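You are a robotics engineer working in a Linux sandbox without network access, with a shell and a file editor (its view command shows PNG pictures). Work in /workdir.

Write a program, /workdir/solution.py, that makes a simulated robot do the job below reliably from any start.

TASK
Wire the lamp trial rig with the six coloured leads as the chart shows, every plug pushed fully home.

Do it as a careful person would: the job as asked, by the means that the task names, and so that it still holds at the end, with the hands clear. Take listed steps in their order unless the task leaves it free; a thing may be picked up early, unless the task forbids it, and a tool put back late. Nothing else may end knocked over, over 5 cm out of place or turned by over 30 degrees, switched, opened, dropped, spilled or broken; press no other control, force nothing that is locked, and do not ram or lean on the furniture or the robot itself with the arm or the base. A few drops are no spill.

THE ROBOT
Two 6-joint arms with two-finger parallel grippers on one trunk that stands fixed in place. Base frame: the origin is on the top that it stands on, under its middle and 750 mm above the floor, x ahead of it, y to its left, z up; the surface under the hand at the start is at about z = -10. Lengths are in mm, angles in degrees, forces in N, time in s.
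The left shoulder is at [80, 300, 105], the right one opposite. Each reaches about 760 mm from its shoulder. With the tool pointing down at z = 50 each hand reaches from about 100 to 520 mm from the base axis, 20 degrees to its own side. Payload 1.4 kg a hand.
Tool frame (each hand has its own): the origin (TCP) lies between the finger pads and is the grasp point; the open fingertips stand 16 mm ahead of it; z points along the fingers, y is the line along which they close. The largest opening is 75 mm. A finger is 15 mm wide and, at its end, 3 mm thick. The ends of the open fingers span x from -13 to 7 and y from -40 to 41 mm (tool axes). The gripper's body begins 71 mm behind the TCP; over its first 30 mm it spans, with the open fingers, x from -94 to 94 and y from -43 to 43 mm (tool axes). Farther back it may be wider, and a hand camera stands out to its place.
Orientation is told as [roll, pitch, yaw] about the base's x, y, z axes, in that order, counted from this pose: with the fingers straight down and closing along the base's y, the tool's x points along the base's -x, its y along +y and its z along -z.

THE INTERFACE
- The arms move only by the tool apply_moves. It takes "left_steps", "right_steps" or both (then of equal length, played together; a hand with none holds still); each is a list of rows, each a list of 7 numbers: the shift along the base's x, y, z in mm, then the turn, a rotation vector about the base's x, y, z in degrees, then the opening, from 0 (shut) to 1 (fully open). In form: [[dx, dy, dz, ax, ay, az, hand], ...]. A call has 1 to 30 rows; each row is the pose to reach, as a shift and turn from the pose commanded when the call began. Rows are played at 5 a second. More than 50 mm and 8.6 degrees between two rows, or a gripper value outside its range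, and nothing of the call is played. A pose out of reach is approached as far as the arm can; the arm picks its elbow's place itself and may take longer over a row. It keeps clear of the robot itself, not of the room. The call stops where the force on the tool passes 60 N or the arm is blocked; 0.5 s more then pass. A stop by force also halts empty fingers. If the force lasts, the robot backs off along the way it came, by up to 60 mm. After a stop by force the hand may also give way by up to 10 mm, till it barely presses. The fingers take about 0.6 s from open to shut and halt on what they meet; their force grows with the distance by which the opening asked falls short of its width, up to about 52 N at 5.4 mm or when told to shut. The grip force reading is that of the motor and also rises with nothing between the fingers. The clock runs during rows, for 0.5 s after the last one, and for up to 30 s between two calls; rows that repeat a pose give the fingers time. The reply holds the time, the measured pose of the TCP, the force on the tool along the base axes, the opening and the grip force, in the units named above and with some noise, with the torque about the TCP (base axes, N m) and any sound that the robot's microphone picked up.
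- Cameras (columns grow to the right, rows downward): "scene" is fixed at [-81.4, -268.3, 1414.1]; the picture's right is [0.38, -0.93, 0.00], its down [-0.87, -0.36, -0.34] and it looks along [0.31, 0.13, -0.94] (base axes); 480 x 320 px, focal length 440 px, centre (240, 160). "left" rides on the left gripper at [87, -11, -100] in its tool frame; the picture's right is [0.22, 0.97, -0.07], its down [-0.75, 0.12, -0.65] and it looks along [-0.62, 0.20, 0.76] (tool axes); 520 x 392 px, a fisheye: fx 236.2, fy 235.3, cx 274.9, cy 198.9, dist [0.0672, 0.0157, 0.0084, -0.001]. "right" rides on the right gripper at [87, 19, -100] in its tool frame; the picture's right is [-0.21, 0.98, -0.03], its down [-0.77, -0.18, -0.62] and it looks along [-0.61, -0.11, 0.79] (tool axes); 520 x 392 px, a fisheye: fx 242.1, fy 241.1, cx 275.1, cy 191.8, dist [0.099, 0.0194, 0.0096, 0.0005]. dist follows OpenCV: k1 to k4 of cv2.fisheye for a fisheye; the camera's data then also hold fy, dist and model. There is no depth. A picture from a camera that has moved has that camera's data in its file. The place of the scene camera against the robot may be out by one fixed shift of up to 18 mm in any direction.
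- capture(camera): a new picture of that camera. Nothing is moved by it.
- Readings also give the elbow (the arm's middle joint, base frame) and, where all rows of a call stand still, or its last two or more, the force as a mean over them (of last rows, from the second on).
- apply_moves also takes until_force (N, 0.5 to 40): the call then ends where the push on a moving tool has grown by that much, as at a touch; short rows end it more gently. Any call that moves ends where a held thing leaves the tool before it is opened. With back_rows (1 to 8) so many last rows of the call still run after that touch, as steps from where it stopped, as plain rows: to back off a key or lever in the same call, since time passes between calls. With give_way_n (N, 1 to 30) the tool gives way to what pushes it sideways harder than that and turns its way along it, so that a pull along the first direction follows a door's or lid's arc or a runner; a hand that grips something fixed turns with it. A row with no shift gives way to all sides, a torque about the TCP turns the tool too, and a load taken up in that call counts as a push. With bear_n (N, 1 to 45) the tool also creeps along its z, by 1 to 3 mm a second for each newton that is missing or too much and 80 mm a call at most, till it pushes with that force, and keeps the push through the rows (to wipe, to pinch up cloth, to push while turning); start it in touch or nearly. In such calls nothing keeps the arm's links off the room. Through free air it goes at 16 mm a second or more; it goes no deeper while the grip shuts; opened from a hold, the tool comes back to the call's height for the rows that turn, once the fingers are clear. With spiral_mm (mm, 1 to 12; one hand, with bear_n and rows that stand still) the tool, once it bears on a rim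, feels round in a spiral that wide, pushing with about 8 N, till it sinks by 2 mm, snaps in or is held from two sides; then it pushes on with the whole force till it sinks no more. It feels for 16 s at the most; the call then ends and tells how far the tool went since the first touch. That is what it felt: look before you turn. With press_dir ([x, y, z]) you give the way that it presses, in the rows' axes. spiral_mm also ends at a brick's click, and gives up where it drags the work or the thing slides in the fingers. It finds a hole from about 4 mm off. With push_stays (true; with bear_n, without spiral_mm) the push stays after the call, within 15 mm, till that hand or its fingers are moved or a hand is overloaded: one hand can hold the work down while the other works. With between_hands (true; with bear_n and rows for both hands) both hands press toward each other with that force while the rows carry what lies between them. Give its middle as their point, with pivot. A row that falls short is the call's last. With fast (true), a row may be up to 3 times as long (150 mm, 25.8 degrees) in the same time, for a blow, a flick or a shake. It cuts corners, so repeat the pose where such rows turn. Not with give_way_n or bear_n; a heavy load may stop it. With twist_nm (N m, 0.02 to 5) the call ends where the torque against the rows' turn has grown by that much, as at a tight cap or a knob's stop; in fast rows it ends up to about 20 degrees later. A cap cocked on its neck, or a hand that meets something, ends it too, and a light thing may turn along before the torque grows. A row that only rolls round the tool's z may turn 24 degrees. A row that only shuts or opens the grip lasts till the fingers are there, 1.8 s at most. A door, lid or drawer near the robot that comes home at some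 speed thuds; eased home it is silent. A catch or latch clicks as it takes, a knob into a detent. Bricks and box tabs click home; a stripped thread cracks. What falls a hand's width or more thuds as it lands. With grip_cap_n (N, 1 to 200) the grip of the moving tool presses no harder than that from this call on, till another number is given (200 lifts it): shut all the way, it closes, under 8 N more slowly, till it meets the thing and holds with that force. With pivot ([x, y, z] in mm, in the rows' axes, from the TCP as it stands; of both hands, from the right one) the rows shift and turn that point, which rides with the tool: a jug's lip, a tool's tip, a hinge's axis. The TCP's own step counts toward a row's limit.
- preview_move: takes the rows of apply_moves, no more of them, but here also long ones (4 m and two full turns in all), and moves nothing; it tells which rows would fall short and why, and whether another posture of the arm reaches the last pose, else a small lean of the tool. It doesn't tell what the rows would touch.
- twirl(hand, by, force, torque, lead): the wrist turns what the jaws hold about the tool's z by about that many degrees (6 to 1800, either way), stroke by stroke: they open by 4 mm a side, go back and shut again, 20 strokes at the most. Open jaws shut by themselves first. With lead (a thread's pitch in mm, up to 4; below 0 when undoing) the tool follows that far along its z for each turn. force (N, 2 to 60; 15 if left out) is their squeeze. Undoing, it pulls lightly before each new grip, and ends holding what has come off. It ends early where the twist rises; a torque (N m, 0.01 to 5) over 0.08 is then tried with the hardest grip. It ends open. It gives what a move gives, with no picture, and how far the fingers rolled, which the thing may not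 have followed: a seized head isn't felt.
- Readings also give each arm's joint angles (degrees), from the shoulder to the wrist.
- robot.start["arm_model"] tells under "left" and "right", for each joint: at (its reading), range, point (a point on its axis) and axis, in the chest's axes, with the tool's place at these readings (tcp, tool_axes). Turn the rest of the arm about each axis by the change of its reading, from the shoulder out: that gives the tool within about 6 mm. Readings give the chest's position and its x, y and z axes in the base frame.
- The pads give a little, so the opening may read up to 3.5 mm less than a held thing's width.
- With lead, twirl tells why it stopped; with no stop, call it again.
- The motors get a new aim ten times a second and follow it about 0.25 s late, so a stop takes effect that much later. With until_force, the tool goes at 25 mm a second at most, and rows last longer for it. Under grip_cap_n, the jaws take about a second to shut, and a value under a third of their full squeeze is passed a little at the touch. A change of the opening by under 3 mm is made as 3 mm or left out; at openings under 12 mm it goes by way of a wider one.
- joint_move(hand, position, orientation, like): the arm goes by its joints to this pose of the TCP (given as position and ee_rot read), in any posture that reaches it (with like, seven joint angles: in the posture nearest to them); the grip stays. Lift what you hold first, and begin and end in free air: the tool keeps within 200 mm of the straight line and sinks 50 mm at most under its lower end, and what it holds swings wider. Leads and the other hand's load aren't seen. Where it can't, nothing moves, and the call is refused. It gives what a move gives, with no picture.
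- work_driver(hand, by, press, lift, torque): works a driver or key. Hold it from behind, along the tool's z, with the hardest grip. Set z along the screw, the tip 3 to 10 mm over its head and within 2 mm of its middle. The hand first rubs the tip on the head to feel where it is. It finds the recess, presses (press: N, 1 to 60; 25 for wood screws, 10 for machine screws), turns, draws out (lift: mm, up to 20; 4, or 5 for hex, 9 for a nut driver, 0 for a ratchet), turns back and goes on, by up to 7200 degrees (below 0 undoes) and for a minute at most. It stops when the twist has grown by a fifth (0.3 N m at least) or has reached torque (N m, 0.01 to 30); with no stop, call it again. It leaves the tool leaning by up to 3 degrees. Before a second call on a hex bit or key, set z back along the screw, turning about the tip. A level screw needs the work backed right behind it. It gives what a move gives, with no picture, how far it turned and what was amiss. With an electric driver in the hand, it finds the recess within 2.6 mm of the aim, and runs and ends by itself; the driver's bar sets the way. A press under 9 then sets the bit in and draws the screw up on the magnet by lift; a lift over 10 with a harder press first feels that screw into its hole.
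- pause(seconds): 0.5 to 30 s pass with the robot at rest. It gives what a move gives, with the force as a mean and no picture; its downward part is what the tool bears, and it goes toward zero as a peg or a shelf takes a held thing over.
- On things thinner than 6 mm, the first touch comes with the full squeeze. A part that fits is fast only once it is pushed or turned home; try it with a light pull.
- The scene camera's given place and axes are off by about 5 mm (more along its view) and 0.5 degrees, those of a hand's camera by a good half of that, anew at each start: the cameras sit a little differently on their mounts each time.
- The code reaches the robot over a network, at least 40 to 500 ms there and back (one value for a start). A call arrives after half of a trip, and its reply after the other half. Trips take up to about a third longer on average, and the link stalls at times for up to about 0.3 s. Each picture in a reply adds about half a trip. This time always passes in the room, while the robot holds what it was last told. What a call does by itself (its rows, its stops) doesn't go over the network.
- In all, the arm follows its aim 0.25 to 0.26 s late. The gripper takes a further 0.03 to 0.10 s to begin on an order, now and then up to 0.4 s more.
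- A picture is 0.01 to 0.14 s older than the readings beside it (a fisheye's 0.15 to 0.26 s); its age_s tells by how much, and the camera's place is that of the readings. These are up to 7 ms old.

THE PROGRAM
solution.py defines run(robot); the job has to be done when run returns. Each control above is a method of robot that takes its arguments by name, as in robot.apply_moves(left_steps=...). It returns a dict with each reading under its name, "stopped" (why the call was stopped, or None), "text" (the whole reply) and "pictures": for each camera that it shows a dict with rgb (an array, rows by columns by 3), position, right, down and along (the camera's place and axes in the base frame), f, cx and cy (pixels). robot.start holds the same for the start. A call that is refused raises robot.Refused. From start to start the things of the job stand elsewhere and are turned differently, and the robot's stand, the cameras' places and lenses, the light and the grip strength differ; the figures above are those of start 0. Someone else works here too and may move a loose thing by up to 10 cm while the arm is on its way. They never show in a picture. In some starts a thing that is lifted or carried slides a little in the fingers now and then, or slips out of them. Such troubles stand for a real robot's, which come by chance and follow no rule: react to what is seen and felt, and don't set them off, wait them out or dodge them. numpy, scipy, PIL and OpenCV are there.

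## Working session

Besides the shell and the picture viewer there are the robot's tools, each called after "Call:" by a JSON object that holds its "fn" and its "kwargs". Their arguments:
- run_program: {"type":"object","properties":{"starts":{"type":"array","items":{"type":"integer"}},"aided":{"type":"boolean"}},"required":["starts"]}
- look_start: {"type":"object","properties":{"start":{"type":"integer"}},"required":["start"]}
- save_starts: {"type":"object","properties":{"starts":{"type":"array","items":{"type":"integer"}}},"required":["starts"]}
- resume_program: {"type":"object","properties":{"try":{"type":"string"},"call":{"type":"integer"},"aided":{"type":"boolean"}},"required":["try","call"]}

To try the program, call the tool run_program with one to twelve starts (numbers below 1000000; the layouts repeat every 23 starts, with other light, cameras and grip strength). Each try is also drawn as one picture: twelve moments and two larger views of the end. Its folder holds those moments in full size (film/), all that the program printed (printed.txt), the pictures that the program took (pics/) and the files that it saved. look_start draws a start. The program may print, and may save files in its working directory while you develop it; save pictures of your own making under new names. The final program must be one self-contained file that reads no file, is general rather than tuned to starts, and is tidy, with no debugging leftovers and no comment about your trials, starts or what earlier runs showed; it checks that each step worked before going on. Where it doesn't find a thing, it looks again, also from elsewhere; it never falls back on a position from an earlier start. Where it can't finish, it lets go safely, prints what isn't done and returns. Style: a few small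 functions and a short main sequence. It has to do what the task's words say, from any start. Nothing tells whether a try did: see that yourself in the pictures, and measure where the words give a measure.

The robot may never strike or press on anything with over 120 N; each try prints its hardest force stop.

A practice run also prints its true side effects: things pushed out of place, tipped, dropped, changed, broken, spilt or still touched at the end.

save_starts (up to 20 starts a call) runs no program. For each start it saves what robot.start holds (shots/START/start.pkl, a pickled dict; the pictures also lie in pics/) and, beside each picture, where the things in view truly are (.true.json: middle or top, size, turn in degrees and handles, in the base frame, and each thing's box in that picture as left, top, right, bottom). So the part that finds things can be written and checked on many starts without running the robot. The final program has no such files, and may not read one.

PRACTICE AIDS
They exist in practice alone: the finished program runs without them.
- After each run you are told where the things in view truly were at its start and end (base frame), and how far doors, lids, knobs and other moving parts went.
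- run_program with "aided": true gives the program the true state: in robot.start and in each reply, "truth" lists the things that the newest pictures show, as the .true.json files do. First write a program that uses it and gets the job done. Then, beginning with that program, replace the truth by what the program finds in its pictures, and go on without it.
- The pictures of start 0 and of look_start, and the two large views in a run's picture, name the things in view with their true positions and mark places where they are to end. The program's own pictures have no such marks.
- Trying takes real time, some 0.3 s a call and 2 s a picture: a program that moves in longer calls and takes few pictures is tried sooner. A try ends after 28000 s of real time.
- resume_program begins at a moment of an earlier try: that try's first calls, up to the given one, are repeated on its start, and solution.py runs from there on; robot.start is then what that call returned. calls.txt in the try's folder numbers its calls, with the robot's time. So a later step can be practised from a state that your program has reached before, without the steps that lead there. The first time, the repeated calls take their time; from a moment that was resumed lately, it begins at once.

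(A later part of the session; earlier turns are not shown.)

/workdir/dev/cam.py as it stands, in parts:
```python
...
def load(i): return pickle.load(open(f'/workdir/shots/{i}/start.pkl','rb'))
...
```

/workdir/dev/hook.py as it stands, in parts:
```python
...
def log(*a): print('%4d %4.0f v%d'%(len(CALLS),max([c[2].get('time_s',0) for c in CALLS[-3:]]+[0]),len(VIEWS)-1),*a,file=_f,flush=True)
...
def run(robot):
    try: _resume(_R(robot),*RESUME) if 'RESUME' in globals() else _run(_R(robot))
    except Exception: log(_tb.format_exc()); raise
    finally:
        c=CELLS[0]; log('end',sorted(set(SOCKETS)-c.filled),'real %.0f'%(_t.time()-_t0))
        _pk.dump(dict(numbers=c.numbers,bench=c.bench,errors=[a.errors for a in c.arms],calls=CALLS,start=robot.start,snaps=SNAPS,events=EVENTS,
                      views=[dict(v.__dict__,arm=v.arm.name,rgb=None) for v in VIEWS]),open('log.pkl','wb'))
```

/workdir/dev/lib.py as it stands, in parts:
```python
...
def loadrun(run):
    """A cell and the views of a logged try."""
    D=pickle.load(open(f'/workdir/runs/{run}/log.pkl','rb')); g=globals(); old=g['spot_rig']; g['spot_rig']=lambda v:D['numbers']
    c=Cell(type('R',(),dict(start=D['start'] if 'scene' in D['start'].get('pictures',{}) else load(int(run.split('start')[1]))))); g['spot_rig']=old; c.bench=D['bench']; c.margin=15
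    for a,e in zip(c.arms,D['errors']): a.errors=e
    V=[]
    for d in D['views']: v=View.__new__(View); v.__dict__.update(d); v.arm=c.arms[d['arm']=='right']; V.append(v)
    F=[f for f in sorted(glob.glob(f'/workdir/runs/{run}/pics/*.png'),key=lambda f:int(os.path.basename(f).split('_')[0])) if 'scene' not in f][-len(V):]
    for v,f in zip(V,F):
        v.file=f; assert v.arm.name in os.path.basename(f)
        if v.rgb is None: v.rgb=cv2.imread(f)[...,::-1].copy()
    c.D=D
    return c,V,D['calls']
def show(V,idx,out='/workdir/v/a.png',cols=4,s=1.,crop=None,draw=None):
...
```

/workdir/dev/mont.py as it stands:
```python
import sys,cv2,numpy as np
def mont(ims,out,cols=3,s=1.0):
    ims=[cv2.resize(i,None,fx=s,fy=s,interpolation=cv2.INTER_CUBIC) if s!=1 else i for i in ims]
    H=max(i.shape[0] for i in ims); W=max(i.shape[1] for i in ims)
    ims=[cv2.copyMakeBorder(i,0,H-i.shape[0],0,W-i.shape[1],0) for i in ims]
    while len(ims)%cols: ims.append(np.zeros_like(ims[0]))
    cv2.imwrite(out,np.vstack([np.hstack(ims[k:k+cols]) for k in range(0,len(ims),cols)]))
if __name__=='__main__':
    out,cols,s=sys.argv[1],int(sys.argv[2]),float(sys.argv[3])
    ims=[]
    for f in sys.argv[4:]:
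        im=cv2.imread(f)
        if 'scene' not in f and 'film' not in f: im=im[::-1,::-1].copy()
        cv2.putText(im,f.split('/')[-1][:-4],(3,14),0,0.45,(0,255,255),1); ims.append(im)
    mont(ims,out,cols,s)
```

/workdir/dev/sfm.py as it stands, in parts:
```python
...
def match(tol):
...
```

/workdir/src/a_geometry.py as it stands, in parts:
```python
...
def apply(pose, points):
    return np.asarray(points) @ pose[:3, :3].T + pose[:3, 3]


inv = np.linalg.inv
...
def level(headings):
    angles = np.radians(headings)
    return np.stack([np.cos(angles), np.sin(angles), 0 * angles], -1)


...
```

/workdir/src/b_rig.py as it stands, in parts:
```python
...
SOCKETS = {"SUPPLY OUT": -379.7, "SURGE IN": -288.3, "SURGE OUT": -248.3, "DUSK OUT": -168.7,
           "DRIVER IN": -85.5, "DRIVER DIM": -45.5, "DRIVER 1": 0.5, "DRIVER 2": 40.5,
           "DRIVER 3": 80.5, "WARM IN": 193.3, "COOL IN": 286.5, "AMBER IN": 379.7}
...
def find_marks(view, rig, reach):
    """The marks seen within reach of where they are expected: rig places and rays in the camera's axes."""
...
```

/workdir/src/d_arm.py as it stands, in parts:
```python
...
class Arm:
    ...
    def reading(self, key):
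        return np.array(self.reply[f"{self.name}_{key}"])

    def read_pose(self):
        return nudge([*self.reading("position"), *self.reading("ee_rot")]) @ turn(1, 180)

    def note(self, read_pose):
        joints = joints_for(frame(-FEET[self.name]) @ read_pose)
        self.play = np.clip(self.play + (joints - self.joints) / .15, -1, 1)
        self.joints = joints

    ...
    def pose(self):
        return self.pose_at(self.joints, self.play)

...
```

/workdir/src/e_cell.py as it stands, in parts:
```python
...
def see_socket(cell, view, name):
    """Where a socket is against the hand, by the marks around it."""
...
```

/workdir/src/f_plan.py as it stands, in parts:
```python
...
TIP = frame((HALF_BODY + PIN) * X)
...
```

```bash
cd /workdir && sed -i "s/except Exception: log(_tb.format_exc()); raise/except Exception as e: log(_tb.format_exc()); print('CRASH',repr(e))/" dev/hook.py && cat > dev/sm.py <<'EOF'
"""One line for each step of a try: sm.py RUN [first call] [last call] [f]"""
import sys,re
a=sys.argv; lo=int(a[2]) if len(a)>2 else 0; hi=int(a[3]) if len(a)>3 else 1e9; F=len(a)>4; o=''
for l in open(f'/workdir/runs/{a[1]}/dev.txt'):
    m=re.match(r'\s*(\d+)\s+(\d+) v(-?\d+) +(.*)',l)
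    if not m or not lo<=int(m[1])<=hi: continue
    t=re.sub(' +',' ',m[4]); w=t.split()
    if w[0]=='==': o+='\n%s v%s %s'%(m[1],m[3],w[2][1:4])
    elif w[0]=='plan': o+=' '+re.sub(r'^\[[a-z]+| None|\]|,-?\d+(?=\|)|,l0|eft|ight','',t[5:])
    elif w[0]=='look_at': o+='.'
    elif w[0]=='hover': o+=' h%s:%s'%(m[3],w[-1][-3:] if w[1]!='None' else 'no')
    elif w[0]=='take': o+=' w'+w[1]
    elif w[0]=='F': o+=' '+t[2:].replace(' tip ','') if F else {'0':'','1.5':'t'}.get(w[1],'p')
    elif w[0]=='push_in': o+=' IN' if w[-1]=='True' else '|'
    elif w[0]=='EXTRA': o+='' if 'snap' in t or 'stopped' in t else ' '+t[6:50]
    elif w[0]=='TROUBLE': o+=' !'+re.sub(r'the |stopped in | \(.*\)|; the comm.*','',t[8:])
    elif w[0]!='let_go': o+=' '+t.replace(' None','')
print(re.sub(r'\.{4,}',lambda m:'.x%d'%len(m[0]),o))
EOF
python3 dev/sm.py 015_start4; grep -n "163\|force stop\|passed" runs/015_start4/calls.txt runs/015_start4/dev.txt | cut -c1-250 | head; python3 dev/sm.py 015_start2 0 900;
```

```text
53 v23 bro (314,180|106) 0.84 SUPPLY OUT l(t-0)F (285,281|55) h24:.82 w12.6 lay
64 v24 bro.. (281,284|70) 0.86 SUPPLY OUT l(t40) h27:no
72 v27 bro (302,13|-51) 0.80 SURGE IN l(t35) h28:.85 w12.6ttp|ttp|ttp|ttp|tp|tttp|ttp| !plug didn't go into SURGE IN
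154 v56 bro. (215,348|93) 0.84 SUPPLY OUT l(t40) h58:.82 !brown plug was not gripped
166 v58 bro.. (213,356|98) 0.80 SUPPLY OUT l(t40) h61:.82 !brown plug was not gripped
180 v61 pur (204,261|111) 0.87 DUSK OUT r(t35) h62:.84 w13.0ttp|ttp|ttp|tttp|ttttp|tttp|ttp| !plug didn't go into DUSK OUT
275 v94 pur. (311,14|11) 0.79 DUSK OUT l(t35) h96:.84 w12.2tppppp IN !left arm stopped: row 2
305 v103 pur.. (103,-11|175) 0.85 DRIVER DIM l(t20) (136,-64|-154) h106:.87 w10.8 lay
323 v106 pur. (134,-64|-152) 0.86 DRIVER DIM l(t35) h108:.83 !purple plug was not gripped
335 v108 bla !black plug can't be reached
335 v108 bla.x14 (343,289|61) 0.66 DRIVER IN l(t35) h122:.67 w13.0tttp|ttppp|tpp|tttttttp|ttttttp|ttpp|tttp| !plug didn't go into DRIVER IN
483 v164 bla {'left hand out of reach, approached as far  !left arm stopped: out of reach
484 v164 yel (308,-247|88) 0.80 DRIVER 2 r(t35) h165:.84 !yellow plug was not gripped
496 v165 yel.. (311,-243|88) 0.81 DRIVER 2 r(t35) h168:.84 !yellow plug was not gripped Traceback (most recent call last): end ['AMBER IN', 'COOL IN', 'DRIVER 1', 'DRIVER 2', 'DRIVER 3', 'DRIVER DIM', 'DRIVER IN', 'SUPPLY OUT', 'SURGE IN', 'SURGE OUT', 'WARM IN'] real 928
runs/015_start4/calls.txt:163:163 286.5 s apply_moves
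runs/015_start4/dev.txt:124: 301  465 v103 EXTRA {'stopped in row 2 (left hand)': 'the force on the tool passed its limit at 163 N (the readings are from after the stop); the commanded pose is now the measured one'} stopped in row 2 (left hand): the 
runs/015_start4/dev.txt:125: 301  465 v103 TROUBLE the left arm stopped: stopped in row 2 (left hand): the force on the tool passed its limit at 163 N (the readings are from after the stop); the commanded pose is now the measured one
runs/015_start4/dev.txt:207: 475  698 v163     F 1.5 tip [-1.9 -0.6  4.1]

53 v23 bro (368,111|46) 0.82 SUPPLY OUT l(t40) h24:.82 w12.2tppp IN
74 v29 bro. (295,-67|-81) 0.80 SURGE IN l(t35) h31:.85 w12.2tp|ttp|ttttp|ttp|ttttp|tttp|tttttp| !plug didn't go into SURGE IN
181 v66 bro. (317,68|-16) 0.78 SURGE IN l(t35) h68:.85 w12.2ttp|tp|tttttppp IN
232 v84 pur (303,222|92) 0.89 DUSK OUT r(t35) h85:.82 w12.2tttpp IN
257 v91 pur. (190,-112|-89) 0.86 DRIVER DIM l(t20) (258,-76|-24) h93:.89 w11.5 lay
270 v93 pur. (251,-83|-50) 0.88 DRIVER DIM r(t29) h95:.86 w12.2tp|tttp|tttp|tttttp|ttp|ttp|ttttp| !plug didn't go into DRIVER DIM
373 v129 pur. (305,-172|-23) 0.81 DRIVER DIM r(t35) h131:.83 w12.5tp|ttp|tp|tp|tp|tp|ttp| !plug didn't go into DRIVER DIM
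442 v154 pur. (308,-174|-24) 0.81 DRIVER DIM r(t35) h156:.83 w12.2ttp|tttp|ttp|ttp|ttttp|tp|ttttp| !plug didn't go into DRIVER DIM
538 v188 bla.. (226,164|36) 0.75 SURGE OUT l(t35) h191:.71 w12.2tttp|tttp|tp|ttp|ttp|tttp|ttp| !plug didn't go into SURGE OUT
631 v221 bla.x7 !no free way for left arm
645 v228 bla.x6 (316,43|-5) 0.74 SURGE OUT l(t35) h235:.82 w12.2ttp|ttp|tppp IN
697 v248 bla. (104,-58|-154) 0.75 DRIVER IN l(t35) h250:no
701 v250 bla. (108,-57|-155) 0.61 DRIVER IN l(t35) h252:no
705 v252 bla... (108,-54|-155) 0.63 DRIVER IN l(t35) h256:no
713 v256 bla.. (107,-58|-154) 0.68 DRIVER IN l(t35) h259:no
719 v259 bla.. (107,-58|-154) 0.67 DRIVER IN l(t35) h262:no
725 v262 bla.. (107,-58|-154) 0.68 DRIVER IN l(t35) h265:no
731 v265 bla.. (106,-58|-154) 0.63 DRIVER IN l(t35) h268:no
737 v268 yel (343,-270|78) 0.83 DRIVER 2 r(t35) h269:.84 w12.5tp|ttp|tttttpp IN
786 v284 yel. (276,-505|-90) 0.85 WARM IN r(t35) h286:no
790 v286 yel (279,-494|84) 0.61 WARM IN r(t0) (285,-379|59) h287:no
793 v287 yel (279,-508|-90) 0.84 WARM IN r(t35) h288:no
796 v288 yel (279,-496|83) 0.61 WARM IN r(t0) (279,-395|55) h289:no
799 v289 yel (279,-507|-89) 0.84 WARM IN r(t35) h290:no
802 v290 yel (278,-496|83) 0.62 WARM IN r(t0) (311,-411|54) h291:no
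805 v291 yel (278,-507|-89) 0.84 WARM IN r(t35) h292:no
808 v292 yel (279,-496|83) 0.61 WARM IN r(t-0)F (314,-473|48) h293:no
810 v293 yel (278,-503|-90) 0.87 WARM IN r(t35) h294:no
812 v294 whi (280,-196|60) 0.85 DRIVER 3 r(t35) h295:no
814 v295 whi (239,-577|-47) 0.71 AMBER IN r(t35) h296:.86 w12.2ttppppp|tttppppp|ttttppp IN
882 v321 whi.. (266,-232|77) 0.84 DRIVER 3 r(t35) h324:.84 w12.5t
```

```bash
cd /workdir && python3 dev/sm.py 015_start4 275 305 f; cd dev; cat > t.py <<'EOF'
from lib import *
ims=[]
for run in ('015_start4','015_start2'):
  c,V,C=loadrun(run)
  for e in c.D['events']:
    if e[0]=='push_in' and tuple(e[3][3])==(0,-.5):
        i=[i for i,v in enumerate(V) if v.call>e[1]][0]+1; v=V[i]
        P=v.tool@v.tip@inv(TIP); ring=level(range(0,360,30))[:,[2,0,1]]*6.5
        S=see_socket(c,v,e[3][2])
        show(V,[i],s=3,crop=(70,70),cols=1,draw=lambda v:[(apply(P,ring+12.2*X),(0,255,0)),(apply(P,ring-12.2*X),(255,255,0)),(S[:3,3],(0,0,255))]); ims.append(cv2.imread('/workdir/v/a.png'))
mont(ims,'/workdir/v/a.png',7)
c,V,C=loadrun('015_start4')
for k in range(286,303):
    r=C[k][2]
    if 'left_width' in r: print(k+1,r['left_position'],r['left_ee_rot'],r['left_ft_force'],r['left_width'],np.array(C[k][1]['left_steps'])[-1].round(0),len(C[k][1]['left_steps']))
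EOF
python3 t.py
```

```text
275 v94 pur. (311,14|11) 0.79 DUSK OUT l(t35) h96:.84 w12.2 0[-11.5 -3.5 -0.8] 1.5[-3.6 -0.2 1. ] 7[-2.7 -1. 1.9] 12[-0.9 -2.1 3. ] 17[-0.2 -2.4 3.1] 23[ 0.7 -2.8 3.2] 30[ 5.2 -1.8 3.4] IN !left arm stopped: row 2
305 v103 pur
288 [369.0, 29.4, 48.0] [1.7, -33.2, -3.1] [-3.1, 0.7, -0.3] 12.2 [20. -2. 10. -1. -3.  0.  0.] 3
290 [370.7, 28.4, 49.1] [1.5, -33.4, -3.1] [-7.4, 2.0, -0.5] 12.2 [28. -7. 20. -3. -7.  3.  0.] 4
292 [373.5, 27.2, 50.5] [1.1, -33.8, -2.7] [-10.9, 2.2, -1.2] 12.2 [26. -4. 19. -3. -6.  3.  0.] 4
294 [375.2, 27.0, 50.5] [1.0, -34.1, -2.4] [-15.4, 1.5, -0.7] 12.2 [26. -2. 21. -3. -6.  3.  0.] 4
296 [377.4, 26.8, 51.1] [1.0, -34.4, -2.5] [-21.8, 3.4, -0.5] 12.2 [27.  1. 28. -3. -7.  4.  0.] 5
298 [383.0, 26.8, 51.4] [0.7, -35.2, -1.9] [-28.6, 2.7, 0.6] 12.2 [27.  5. 36. -4. -8.  5.  0.] 5
300 [367.1, 27.1, 37.8] [17.5, -27.5, -19.8] [3.4, 10.9, 39.6] 12.2 [-137.    8. -123.   17.   36.  -17.    0.] 13
301 [356.0, 30.1, 12.1] [18.7, -23.1, -21.5] [-1.4, -0.9, 5.7] 22.7 [0. 0. 0. 0. 0. 0. 0.] 3
302 [318.2, 29.5, 12.5] [19.4, -26.5, -20.9] [4.6, -1.7, 2.0] 22.3 [-55.   7.   2.   1.  -0.   0.   0.] 7
303 [317.1, 31.4, 13.2] [19.2, -25.6, -20.5] [0.5, -0.5, 0.5] 22.3 [19. -8. 13. -2. -3.  1.  0.] 4
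```

View /workdir/v/a.png

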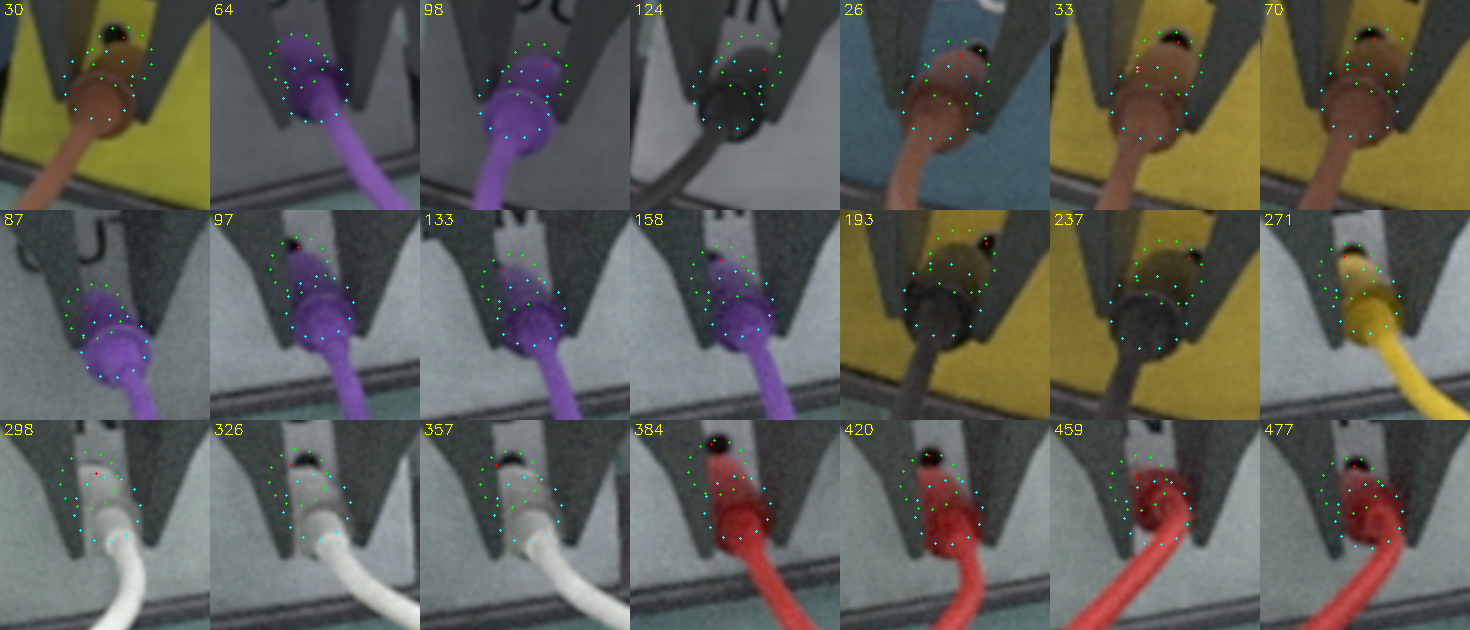

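```bash
cd /workdir/dev; cat > t.py <<'EOF'
from lib import *
c,V,C=loadrun('015_start4')
for k in (295,297,299): print(k+1,[l for l in C[k][2]['text'].split('\n') if not l.startswith(('right','chest'))])
for run in sorted(os.listdir('/workdir/runs'))[-7:]:
    D=pickle.load(open(f'/workdir/runs/{run}/log.pkl','rb')); C=D['calls']
    for k,(n,a,r) in enumerate(C):
        if 'heard' in r and k+2<len(C) and C[k+2][0]=='apply_moves':
            h=list(a)[0].split('_')[0]; r2=C[k+2][2]
            print(run[4:],k+1,r['heard'],h[0],'F',np.round(r[h+'_ft_force']),'->',np.round(r2[h+'_ft_force']),'drot',np.subtract(r2[h+'_ee_rot'],r[h+'_ee_rot']).round(),'row',np.round(C[k+2][1][h+'_steps'][-1][:3]))
EOF
python3 t.py
```

```text
296 ['time_s: 458.0', 'left_position: [377.4, 26.8, 51.1]', 'left_ee_rot: [1.0, -34.4, -2.5]', 'left_ft_force: [-21.8, 3.4, -0.5]', 'left_mean force: [-21.01, 3.1, -1.21]', 'left_moment: [0.01, 0.4, 0.04]', 'left_width: 12.2', 'left_grasp_force: 54.0', 'left_joint angles: [46.5, 18.7, 0.0, 102.4, 33.4, 113.9, 38.8]', 'left_elbow: [132.2, 224.1, 355.1]', "left joints allow a turn about the tool's z of: [160.0, -80.0]"]
298 ['time_s: 460.1', 'left_position: [383.0, 26.8, 51.4]', 'left_ee_rot: [0.7, -35.2, -1.9]', 'left_ft_force: [-28.6, 2.7, 0.6]', 'left_mean force: [-27.27, 3.42, -1.13]', 'left_moment: [0.08, 0.43, 0.0]', 'left_width: 12.2', 'left_grasp_force: 53.5', 'left_joint angles: [46.1, 19.0, 0.0, 102.3, 32.4, 114.2, 38.6]', 'left_elbow: [132.9, 224.0, 355.1]', "left joints allow a turn about the tool's z of: [160.0, -80.0]", 'heard: snap']
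300 ['time_s: 464.2', 'left_position: [367.1, 27.1, 37.8]', 'left_ee_rot: [17.5, -27.5, -19.8]', 'left_ft_force: [3.4, 10.9, 39.6]', 'left_mean force: [3.45, 11.61, 40.3]', 'left_moment: [-0.04, -0.38, 0.59]', 'left_width: 12.2', 'left_grasp_force: 54.2', 'left_joint angles: [50.1, 27.1, 0.0, 92.7, 45.1, 118.8, 30.7]', 'left_elbow: [150.1, 191.9, 340.1]', "left joints allow a turn about the tool's z of: [160.0, -80.0]"]
start0 78 snap l F [-7. -0. -4.] -> [-1. -0. -0.] drot [-0.  1.  0.] row [-62.  -3. -61.]
start0 104 snap l F [-10.  -1.  -2.] -> [ 0.  0. -3.] drot [ 0.  1. -1.] row [-62.   5. -51.]
start0 130 snap l F [-18.   1.  -3.] -> [-1.  2. -2.] drot [ 1.  1. -1.] row [-83. -15. -49.]
start0 193 snap l F [-12.  -1.  -2.] -> [ 1.  1. -2.] drot [ 1.  2. -1.] row [-59.   2. -40.]
start0 217 snap r F [-18.  -2.  -1.] -> [-1. -0. -0.] drot [-0.  2.  1.] row [-81. -13. -79.]
start0 239 snap r F [-17.  -2.  -1.] -> [ 1.  0. -2.] drot [-0.  2.  0.] row [-89.  -9. -92.]
start0 263 snap r F [-12.  -3.   0.] -> [ 0. -1. -2.] drot [-0.  1.  1.] row [-60. -11. -54.]
start0 288 snap r F [-17.  -0.  -1.] -> [-1.  2. -2.] drot [ 0.  2. -1.] row [-82.  -2. -77.]
start0 314 snap r F [-18.  -4.  -1.] -> [-1. -2. -2.] drot [-0.  2.  1.] row [-83. -11. -76.]
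start0 339 snap r F [-16.  -2.  -1.] -> [ 0.  0. -2.] drot [ 0.  2. -0.] row [-87.  -4. -88.]
start1 76 snap r F [-14.  -2.  -2.] -> [-0. -1. -2.] drot [-2.  1.  2.] row [-76.   3. -39.]
start1 107 snap l F [-23.  -3.   0.] -> [-0.  1.  1.] drot [-1.  2. -2.] row [-90.  -8. -60.]
start1 250 snap r F [-19.  -0.  -1.] -> [-1.  0. -0.] drot [-2.  1.  1.] row [-80. -21. -54.]
start1 326 snap r F [-16.  -0.  -3.] -> [ 2. -0. -2.] drot [-2.  0.  1.] row [-79. -13. -46.]
start1 430 snap r F [-18.  -0.  -1.] -> [ 0.  0. -2.] drot [ 1.  1. -1.] row [-79.  16. -54.]
start2 70 snap l F [-18.   1.  -0.] -> [ 1.  0. -2.] drot [ 1.  2. -1.] row [-83.  10. -80.]
start2 228 snap l F [-15.   1.  -2.] -> [-0. -0. -2.] drot [ 0.  1. -1.] row [-85.  13. -66.]
start2 253 snap r F [-12.  -1.  -2.] -> [-1. -2. -1.] drot [-2.  1.  2.] row [-57.  -2. -37.]
start2 693 snap l F [-16.   1.  -3.] -> [ 0.  2. -2.] drot [ 1.  1. -1.] row [-85.   6. -60.]
start2 782 snap r F [-10.   0.  -4.] -> [-1. -1. -1.] drot [-1.  2.  1.] row [-65.  -6. -56.]
start2 878 snap r F [-17.   2.  -1.] -> [-0.  1. -2.] drot [ 0.  1. -1.] row [-81.  10. -56.]
start2 1141 snap r F [-18.  -1.  -2.] -> [-1. -1. -1.] drot [-1.  2.  1.] row [-98.  -8. -77.]
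start3 89 snap l F [ 4. -0. -5.] -> [-0. -0.  1.] drot [-0. -2.  0.] row [  7.  -1. -31.]
start3 90 pop l F [ 1. -0.  0.] -> [ 0. -0.  1.] drot [ 0. -1. -0.] row [0. 0. 0.]
start3 122 snap l F [ 1. -0. -2.] -> [-0.  0.  1.] drot [ 0. -2.  0.] row [  9.   0. -31.]
start3 123 pop l F [ 3. -1. -0.] -> [-0.  0.  1.] drot [ 0. -1. -0.] row [0. 0. 0.]
start3 164 snap l F [ 3.  0. -3.] -> [-0.  0.  0.] drot [-0. -2.  0.] row [  6.  -0. -30.]
start3 165 pop l F [ 2. -1. -0.] -> [-0. -0.  1.] drot [-0. -1. -0.] row [0. 0. 0.]
start3 195 snap l F [-29.  -2.   0.] -> [-1.  2. -1.] drot [ 0.  2. -2.] row [-137.  -37. -104.]
start4 298 snap l F [-29.   3.   1.] -> [ 3. 11. 40.] drot [ 17.   8. -18.] row [-137.    8. -123.]
start6 75 snap r F [-12. -10.  -0.] -> [ 1. -1. -2.] drot [-1.  1.  2.] row [-57. -55. -70.]
start6 162 snap l F [-11. -10.   1.] -> [ 0. -1.  0.] drot [ 1.  1. -1.] row [-47. -47. -20.]
start6 574 snap r F [-9. -8.  0.] -> [-0.  1. -2.] drot [ 0.  1. -0.] row [-55. -38. -46.]
start6 634 snap r F [-17. -12.  -2.] -> [-1.  0. -2.] drot [ 1.  2. -2.] row [-80. -88. -83.]
start6 759 snap r F [-21. -14.  -2.] -> [-4.  0. -3.] drot [ 1.  2. -3.] row [ -73. -109.  -86.]
start6 797 snap r F [-15. -11.  -2.] -> [-1.  0. -2.] drot [ 0.  2. -0.] row [-84. -60. -71.]
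```

```bash
cd /workdir && python3 dev/sm.py 015_start3 0 200 f | cut -c1-900; python3 dev/sm.py 015_start2 814 881 f | cut -c1-1200; python3 dev/sm.py 015_start1; python3 dev/sm.py 015_start6
```

```text
53 v23 bro (321,324|154) 0.79 SUPPLY OUT l(t-0)F (341,396|77) h24:.81 w12.4 lay
64 v24 bro.. (337,394|82) 0.83 SUPPLY OUT l(t40) h27:.78 w12.4 0[-6.1 1.1 0.8] 1.5[-0.3 1. -0.4] 7[4.5 0.4 2.1] 12[ 6.8 -0.6 1.3] 17[ 7.9 -0.6 1.2] 23[ 9.1 -0.8 1.2] !left arm stopped: row 4: arm was blocked {'heard': 'pop'} None
93 v33 bro. (341,333|41) 0.67 SUPPLY OUT l(t40) h35:.81 w12.4 30[-8.7 -1.4 2. ] 1.5[-0.8 -2.2 -1.5] 1.5[-0.7 -2.1 0.2] 1.5[-0.9 0.2 -0.9] 7[ 1.4 -0.2 -0.4] 12[ 1.5 -0.2 -0.4] 17[ 2. -0.4 -0.4] 23[ 5.8 -0.8 0.6] !left arm stopped: row 5: arm was blocked {'heard': 'pop'} None
126 v43 bro.x5 (353,342|44) 0.85 SUPPLY OUT l(t40) h48:.81 w12.4 30[-10.3 -1.1 1. ] 1.5[ 1. -1.9 0.7] 1.5[ 1. -1.9 -2.1] 1.5[ 1. -1.8 -0.7] 1.5[ 0.9 -0.3 0. ] 7[ 3.3 -0.9 -0.3] 12[ 3.9 -1.1 -0.4] 17[ 4.4 -1.1 -0.1] 23[ 7.8 -0.9 0.9] !left arm stopped: row 4: arm was blocked {'heard': 'pop'} None
168 v57 pur (311,24|-70) 0.82 DRIVER DIM l(t35) h58:.84 w12.4 30[-11. -2.5 4.4] 1.5[-0.6 2.6 1.8] 1.5[-1.3 -0.2 2.6] 1.5[-0.6 -0.2 0.6] 7[0.5 0.3 1.1] 12[2.4 1.7 1.6] 17[3.6 2. 1.8] 23[4.9 1.9 1.8] 30[10.4 1.8 1.7] IN
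199 v67 pur
 h295:no
814 v295 whi (239,-577|-47) 0.71 AMBER IN r(t35) h296:.86 w12.2 0[-10.5 1.1 3.8] 1.5[-2.9 3.6 1.6] 1.5[-3.2 0.1 0.2] 7[-1.9 0.4 0.1] 12[-0.6 0.8 -0.1] 17[ 0.6 1.1 -0.2] 23[ 2. 1.5 -0.3] 30[ 3.7 1.9 -0.5]| 0[-13.6 1.8 -5.6] 1.5[-3.3 1.5 -1.9] 1.5[-3.1 -0.8 -0.7] 1.5[-3.2 1.3 -3.6] 7[-1.8 1.7 -3.6] 12[-0.6 2. -3.9] 17[ 0.7 2.3 -3.9] 23[ 2.2 2.8 -4.1] 30[ 3.9 3.2 -4.2]| 0[-14.4 3.2 -10.4] 1.5[-3.3 1.5 -1. ] 1.5[-2.9 -1.6 3.8] 1.5[-3. 2.1 1.1] 1.5[-2.5 0.8 2.5] 7[-0.1 0.9 2.9] 12[3.8 2.1 3.3] 17[9.7 2.5 3.1] IN

53 v23 bro (237,122|82) 0.86 SUPPLY OUT r(t40) h24:.84 w11.9tttppp IN
80 v31 bro. (230,-108|-88) 0.89 SURGE IN l(t35) h33:.82 w12.0tttpppp IN
111 v41 pur (101,172|99) 0.86 DUSK OUT r(t35) h42:.86 w11.8ttttp|ttttp|ttp|tttp|tttttttp|tttp|tttp| !plug didn't go into DUSK OUT
230 v82 pur.. (241,-84|6) 0.82 DUSK OUT r(t35) h85:.85 w11.8tppp IN
254 v90 pur.. !purple plug can't be reached
256 v91 pur. !purple plug can't be reached
258 v92 bla !black plug can't be reached
258 v92 bla.x5 (76,109|124) 0.64 SURGE OUT r(t35) h98:.63 w11.9ttpp|ttttttp|tttppp IN
330 v118 bla. (154,-219|-28) 0.67 DRIVER IN r(t35) h120:no
334 v120 bla.x10 !black plug can't be reached
353 v129 bla.x13 !black plug can't be reached
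381 v141 yel (282,-637|-84) 0.84 WARM IN r(t35) h142:.85 w11.9tttp|ttttp|ttppp IN
434 v159 yel. (192,-301|103) 0.85 DRIVER 2 r(t20) (265,-411|30) h161:.89 w12.0 lay
446 v161 yel. (250,-376|43) 0.83 DRIVER 2 r(t29) h163:.87 w11.8tttp|ttttp|tttppp !right arm stopped: row 5: arm was blocked {'right hand out of reach, approached as far Traceback (most recent call last): end ['AMBER IN', 'COOL IN', 'DRIVER 1', 'DRIVER 2', 'DRIVER 3', 'DRIVER DIM', 'DRIVER IN'] real 957

53 v23 bro (161,92|97) 0.85 SUPPLY OUT r(t40) h24:.85 w12.6tttppp IN
79 v31 bro. (327,-85|-29) 0.88 SURGE IN l(t35) h33:.85 w12.6tttp|ttp|ttttttp|ttttp|ttppp IN
166 v62 pur (122,62|110) 0.86 DUSK OUT r(t35) h63:.85 w12.6tttp|ttp|tp|tp|tttp|tp|tttp| !plug didn't go into DUSK OUT
249 v91 pur. (303,-80|37) 0.85 DUSK OUT r(t35) h93:.85 w12.6tp|tp|ttttp|tp|ttp|ttttttt|ttttp| !plug didn't go into DUSK OUT
348 v126 pur. (305,-78|41) 0.86 DUSK OUT r(t35) h128:.86 w12.6tttp|tp|tp|tp|ttp|ttp|tttp| !plug didn't go into DUSK OUT
429 v155 bla !black plug can't be reached
429 v155 bla.. !black plug can't be reached
433 v157 bla. (73,126|119) 0.61 SURGE OUT r(t35) h159:.61 w12.6tp|tp|ttp|tttp|ttttttt|ttttttt|tttp| !plug didn't go into SURGE OUT
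541 v195 yel (459,-266|140) 0.75 DRIVER 2 r(t-0)F (411,-198|91) h196:.84 w12.6 lay
551 v196 yel.. (409,-194|102) 0.85 DRIVER 2 r(t35) h198:.85 w12.6tttpp IN
578 v204 yel. (584,-422|-26) 0.86 WARM IN r(t35) h206:.84 !yellow plug was not gripped
590 v206 yel... (593,-423|-25) 0.82 WARM IN r(t35) h210:.85 w10.4 !plug for WARM IN slipped
608 v210 yel. (540,-362|14) 0.74 WARM IN r(t35) h212:.82 w12.6tttpppp IN
638 v220 whi.x4 (242,-720|173) 0.70 DRIVER 3 r(t-20)F (321,-580|30) h225:no
648 v225 whi (209,-756|-5) 0.72 DRIVER 3 r(t35) h226:no
650 v226 whi !white plug can't be reached
650 v226 whi.x6 (245,-666|-8) 0.68 AMBER IN r(t40,l-40) h233:no
664 v233 whi (210,-749|-16) 0.63 AMBER IN r(t40,l-40) h234:no
666 v234 whi (126,-807|-15) 0.63 AMBER IN r(t40,l-40) h235:no
668 v235 whi.x5 (158,-558|-79) 0.60 AMBER IN r(t40,l-40) h241:no
680 v241 whi (119,-524|165) 0.65 DRIVER 3 r(t-0)F (233,-443|33) h242:no
682 v242 whi (137,-690|-12) 0.75 AMBER IN r(t40,l-40) h243:no
684 v243 whi (-6,-673|-179) 0.71 DRIVER 3 r(t20)F (180,-534|-3) h244:no
686 v244 red (456,-590|-89) 0.87 COOL IN r(t35,l-20) h245:.81 w10.4ttttp| !plug for COOL IN slipped
714 v251 red.. (590,-434|33) 0.85 COOL IN r(t35,l-20) h254:.85 !red plug was not gripped
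728 v254 red.. (590,-432|31) 0.80 COOL IN r(t35,l-20) h257:.85 w12.6ttttpppp IN
763 v266 red. (269,-309|160) 0.85 DRIVER 1 r(t-0)F (301,-219|85) h268:.84 w12.6 lay
775 v268 red. (304,-227|121) 0.86 DRIVER 1 r(t29) h270:.87 w12.6ttppp IN end ['AMBER IN', 'DRIVER 3', 'DRIVER DIM', 'DRIVER IN', 'DUSK OUT', 'SURGE OUT'] real 1323
```

```bash
cd /workdir && python3 dev/sm.py 015_start6 249 347 f | cut -c1-1200; cd dev; cat > t.py <<'EOF'
from lib import *
np.set_printoptions(precision=1)
for run in sorted(os.listdir('/workdir/runs'))[-7:]:
    c,V,C=loadrun(run); R={}
    for v in V[:24]:
        for p,ray in find_marks(v,c.rig,6):
            T=inv(c.rig)@v.pose; d=T[:3,:3]@ray; q=T[:3,3]-d*T[1,3]/d[1]; R.setdefault(tuple(p),[]).append((q-p)[[0,2]])
    H=np.array([np.median(R.get((u,0,0),[[9,9]]),0) for u in SOCKETS.values()])
    T=[t['centre'][2] for x in C for t in x[2].get('truth',[]) if 'plug' in t['name']]
    dz=[]
    for e in c.D['events']:
        if e[0]=='take':
            h=e[3][1][0]; a=c.arms[h=='right']; a.reply=C[e[1]+2][2]; a.note(a.read_pose()); dz.append('%s%.1f/%.0f'%(h[0],apply(a.pose(),[(6,0,15),(-4,0,15)])[:,2].min()-c.bench,a.reading('ft_force')[2]))
    print(run,'scale %.3f'%c.numbers[4],'u',H[:,0],'w',H[:,1],'\n   ',' '.join(dz))
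c,V,C=loadrun('015_start6')
ring=level(range(0,360,30))[:,[2,0,1]]*6.5
def draw(v):
    P=v.tool@v.tip@inv(TIP); S=see_socket(c,v,'DUSK OUT'); return [(apply(P,ring+12.2*X),(0,255,0)),(apply(P,ring-12.2*X),(255,255,0)),(S[:3,3],(0,0,255)),((P@TIP)[:3,3],(0,255,255))]
show(V,[i for i in range(94,122)],s=3,crop=(70,70),cols=7,draw=draw)
EOF
python3 t.py
```

```text
249 v91 pur. (303,-80|37) 0.85 DUSK OUT r(t35) h93:.85 w12.6 0[-14.3 -0.2 3.9] 1.5[-4.4 0.8 -1.3] 7[-4.3 0.9 -1.2]| 0[-14.6 0.2 -6.5] 1.5[-4.5 0.9 -2.2] 7[-4.3 1.1 -2.2]| 0[-14.4 1.3 -6.2] 1.5[-4.4 1.9 3.1] 1.5[-4.4 1.9 3.4] 1.5[-4.4 1.9 2.9] 1.5[-4.4 1.5 2.9] 7[-4.3 1.5 3. ]| 0[-14.6 1.2 -1.8] 1.5[-4.4 2.2 -0.7] 7[-4.3 2.4 -0.7]| 0[-15.3 2.8 -5.9] 1.5[-4.4 3.2 -0.4] 1.5[-4.1 -2.1 -0.3] 7[-4. -2. -0.3]| 0[-13.8 -3.1 -5. ] 1.5[-4.4 -1.9 -1.6] 1.5[-4.4 -2. -1.6] 1.5[-4.4 -2. -1.7] 1.5[-4.4 -2. -1.8] 1.5[-4.5 -2. -2. ] 1.5[-4.5 -2. -2.1] 1.5[ -4.4 2. -20.5]| 0[ -9.4 1.7 -16.2] 1.5[-4.3 1.9 -2.5] 1.5[-4.4 1.9 10.2] 1.5[-4.4 0. 8.4] 1.5[-4.3 0. 6.1] 7[-4.2 0.1 6.1]| !plug didn't go into DUSK OUT
014_start0 scale 0.987 u [ 0.5 -0.   0.2 -0.2  0.2  0.1 -0.  -0.1  0.1  0.2 -0.5 -0.2] w [ 0.5 -0.4 -0.4 -0.2 -0.1 -0.1 -0.2 -0.2 -0.2  0.3  0.1 -0.3] 
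    l-0.7/3 l-0.5/4 l-0.9/5 l-0.3/3 r-0.2/1 l3.0/0 r0.3/2 r-0.8/3 r-0.7/5 r-0.8/3 r3.2/5 r0.2/6
015_start1 scale 0.987 u [ 0.  -0.1  0.6  0.1 -0.6  0.   0.2  0.6  0.9 -0.5 -0.1 -0.2] w [ 0.3 -0.4 -0.5 -0.2 -0.2 -0.1 -0.1 -0.2 -0.3  0.7  0.4 -0.3] 
    r0.8/2 l0.5/2 r0.2/2 r-2.6/0 r-0.8/2 r-2.1/-0 r-3.3/1 r-2.1/4
015_start2 scale 0.987 u [ 0.2 -0.6  1.4  0.3 -3.5 -1.9  0.1  1.8  3.8 -0.1 -0.  -0. ] w [-0.1 -0.7 -0.9 -0.9 -0.5 -0.6 -0.6 -0.6 -0.6 -0.7 -0.7 -0.6] 
    l0.8/1 l0.3/2 l-0.6/0 r6.7/2 l2.1/1 r-1.9/0 r-0.3/0 r-2.0/3 l-2.1/-0 l-0.6/2 r-1.5/1 r-2.3/1 r-2.7/2 r-2.7/4 r-2.2/3 r-3.1/2 r-2.1/0 r-2.3/1 r-1.4/1 r-1.0/2
015_start3 scale 0.992 u [ 0.2 -0.   1.   0.4 -1.3 -0.4  0.4  0.7  2.6 -0.  -0.2  0.1] w [ 0.3 -0.3 -0.4 -0.4 -0.2 -0.2 -0.2 -0.4 -0.5 -0.3 -0.5  0.2] 
    l-2.0/2 l-1.9/3 l-2.4/0 l-1.9/0 l-1.4/1 r-2.3/0
015_start4 scale 0.988 u [ 0.3 -0.7  1.6  0.2 -4.2 -1.9  0.2  2.2  4.5 -0.   0.2 -0.2] w [-0.6 -0.7 -0.8 -0.8 -0.7 -0.6 -0.5 -0.5 -0.6 -0.6 -0.7 -0.5] 
    l-2.1/1 l-3.1/2 r-2.2/0 l0.3/1 l-0.8/3 l-1.2/2
015_start5 scale 0.989 u [ 0.5 -0.4  1.4 -0.2 -2.8 -1.2 -0.   0.9  2.3 -0.   0.3 -0.3] w [ 0.  -0.5 -0.6 -0.7 -0.7 -0.4 -0.1 -0.1 -0.2 -1.3 -0.5 -0.1] 
    
015_start6 scale 0.991 u [ 0.3 -0.7  0.9 -0.2 -2.7 -1.4 -0.1  0.5  1.2  0.   0.4  1.4] w [-0.1 -0.6 -0.5 -0.1 -0.1 -0.1 -0.1 -0.4 -0.1 -0.5 -0.5 -0.4] 
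    r-0.5/1 l2.3/1 r0.3/2 r-1.9/1 r-2.0/2 r1.3/2 r1.5/1 r-0.8/3 r3.9/1 r2.5/2 r3.4/1 r2.8/0 r-2.1/2 r-2.3/1
```

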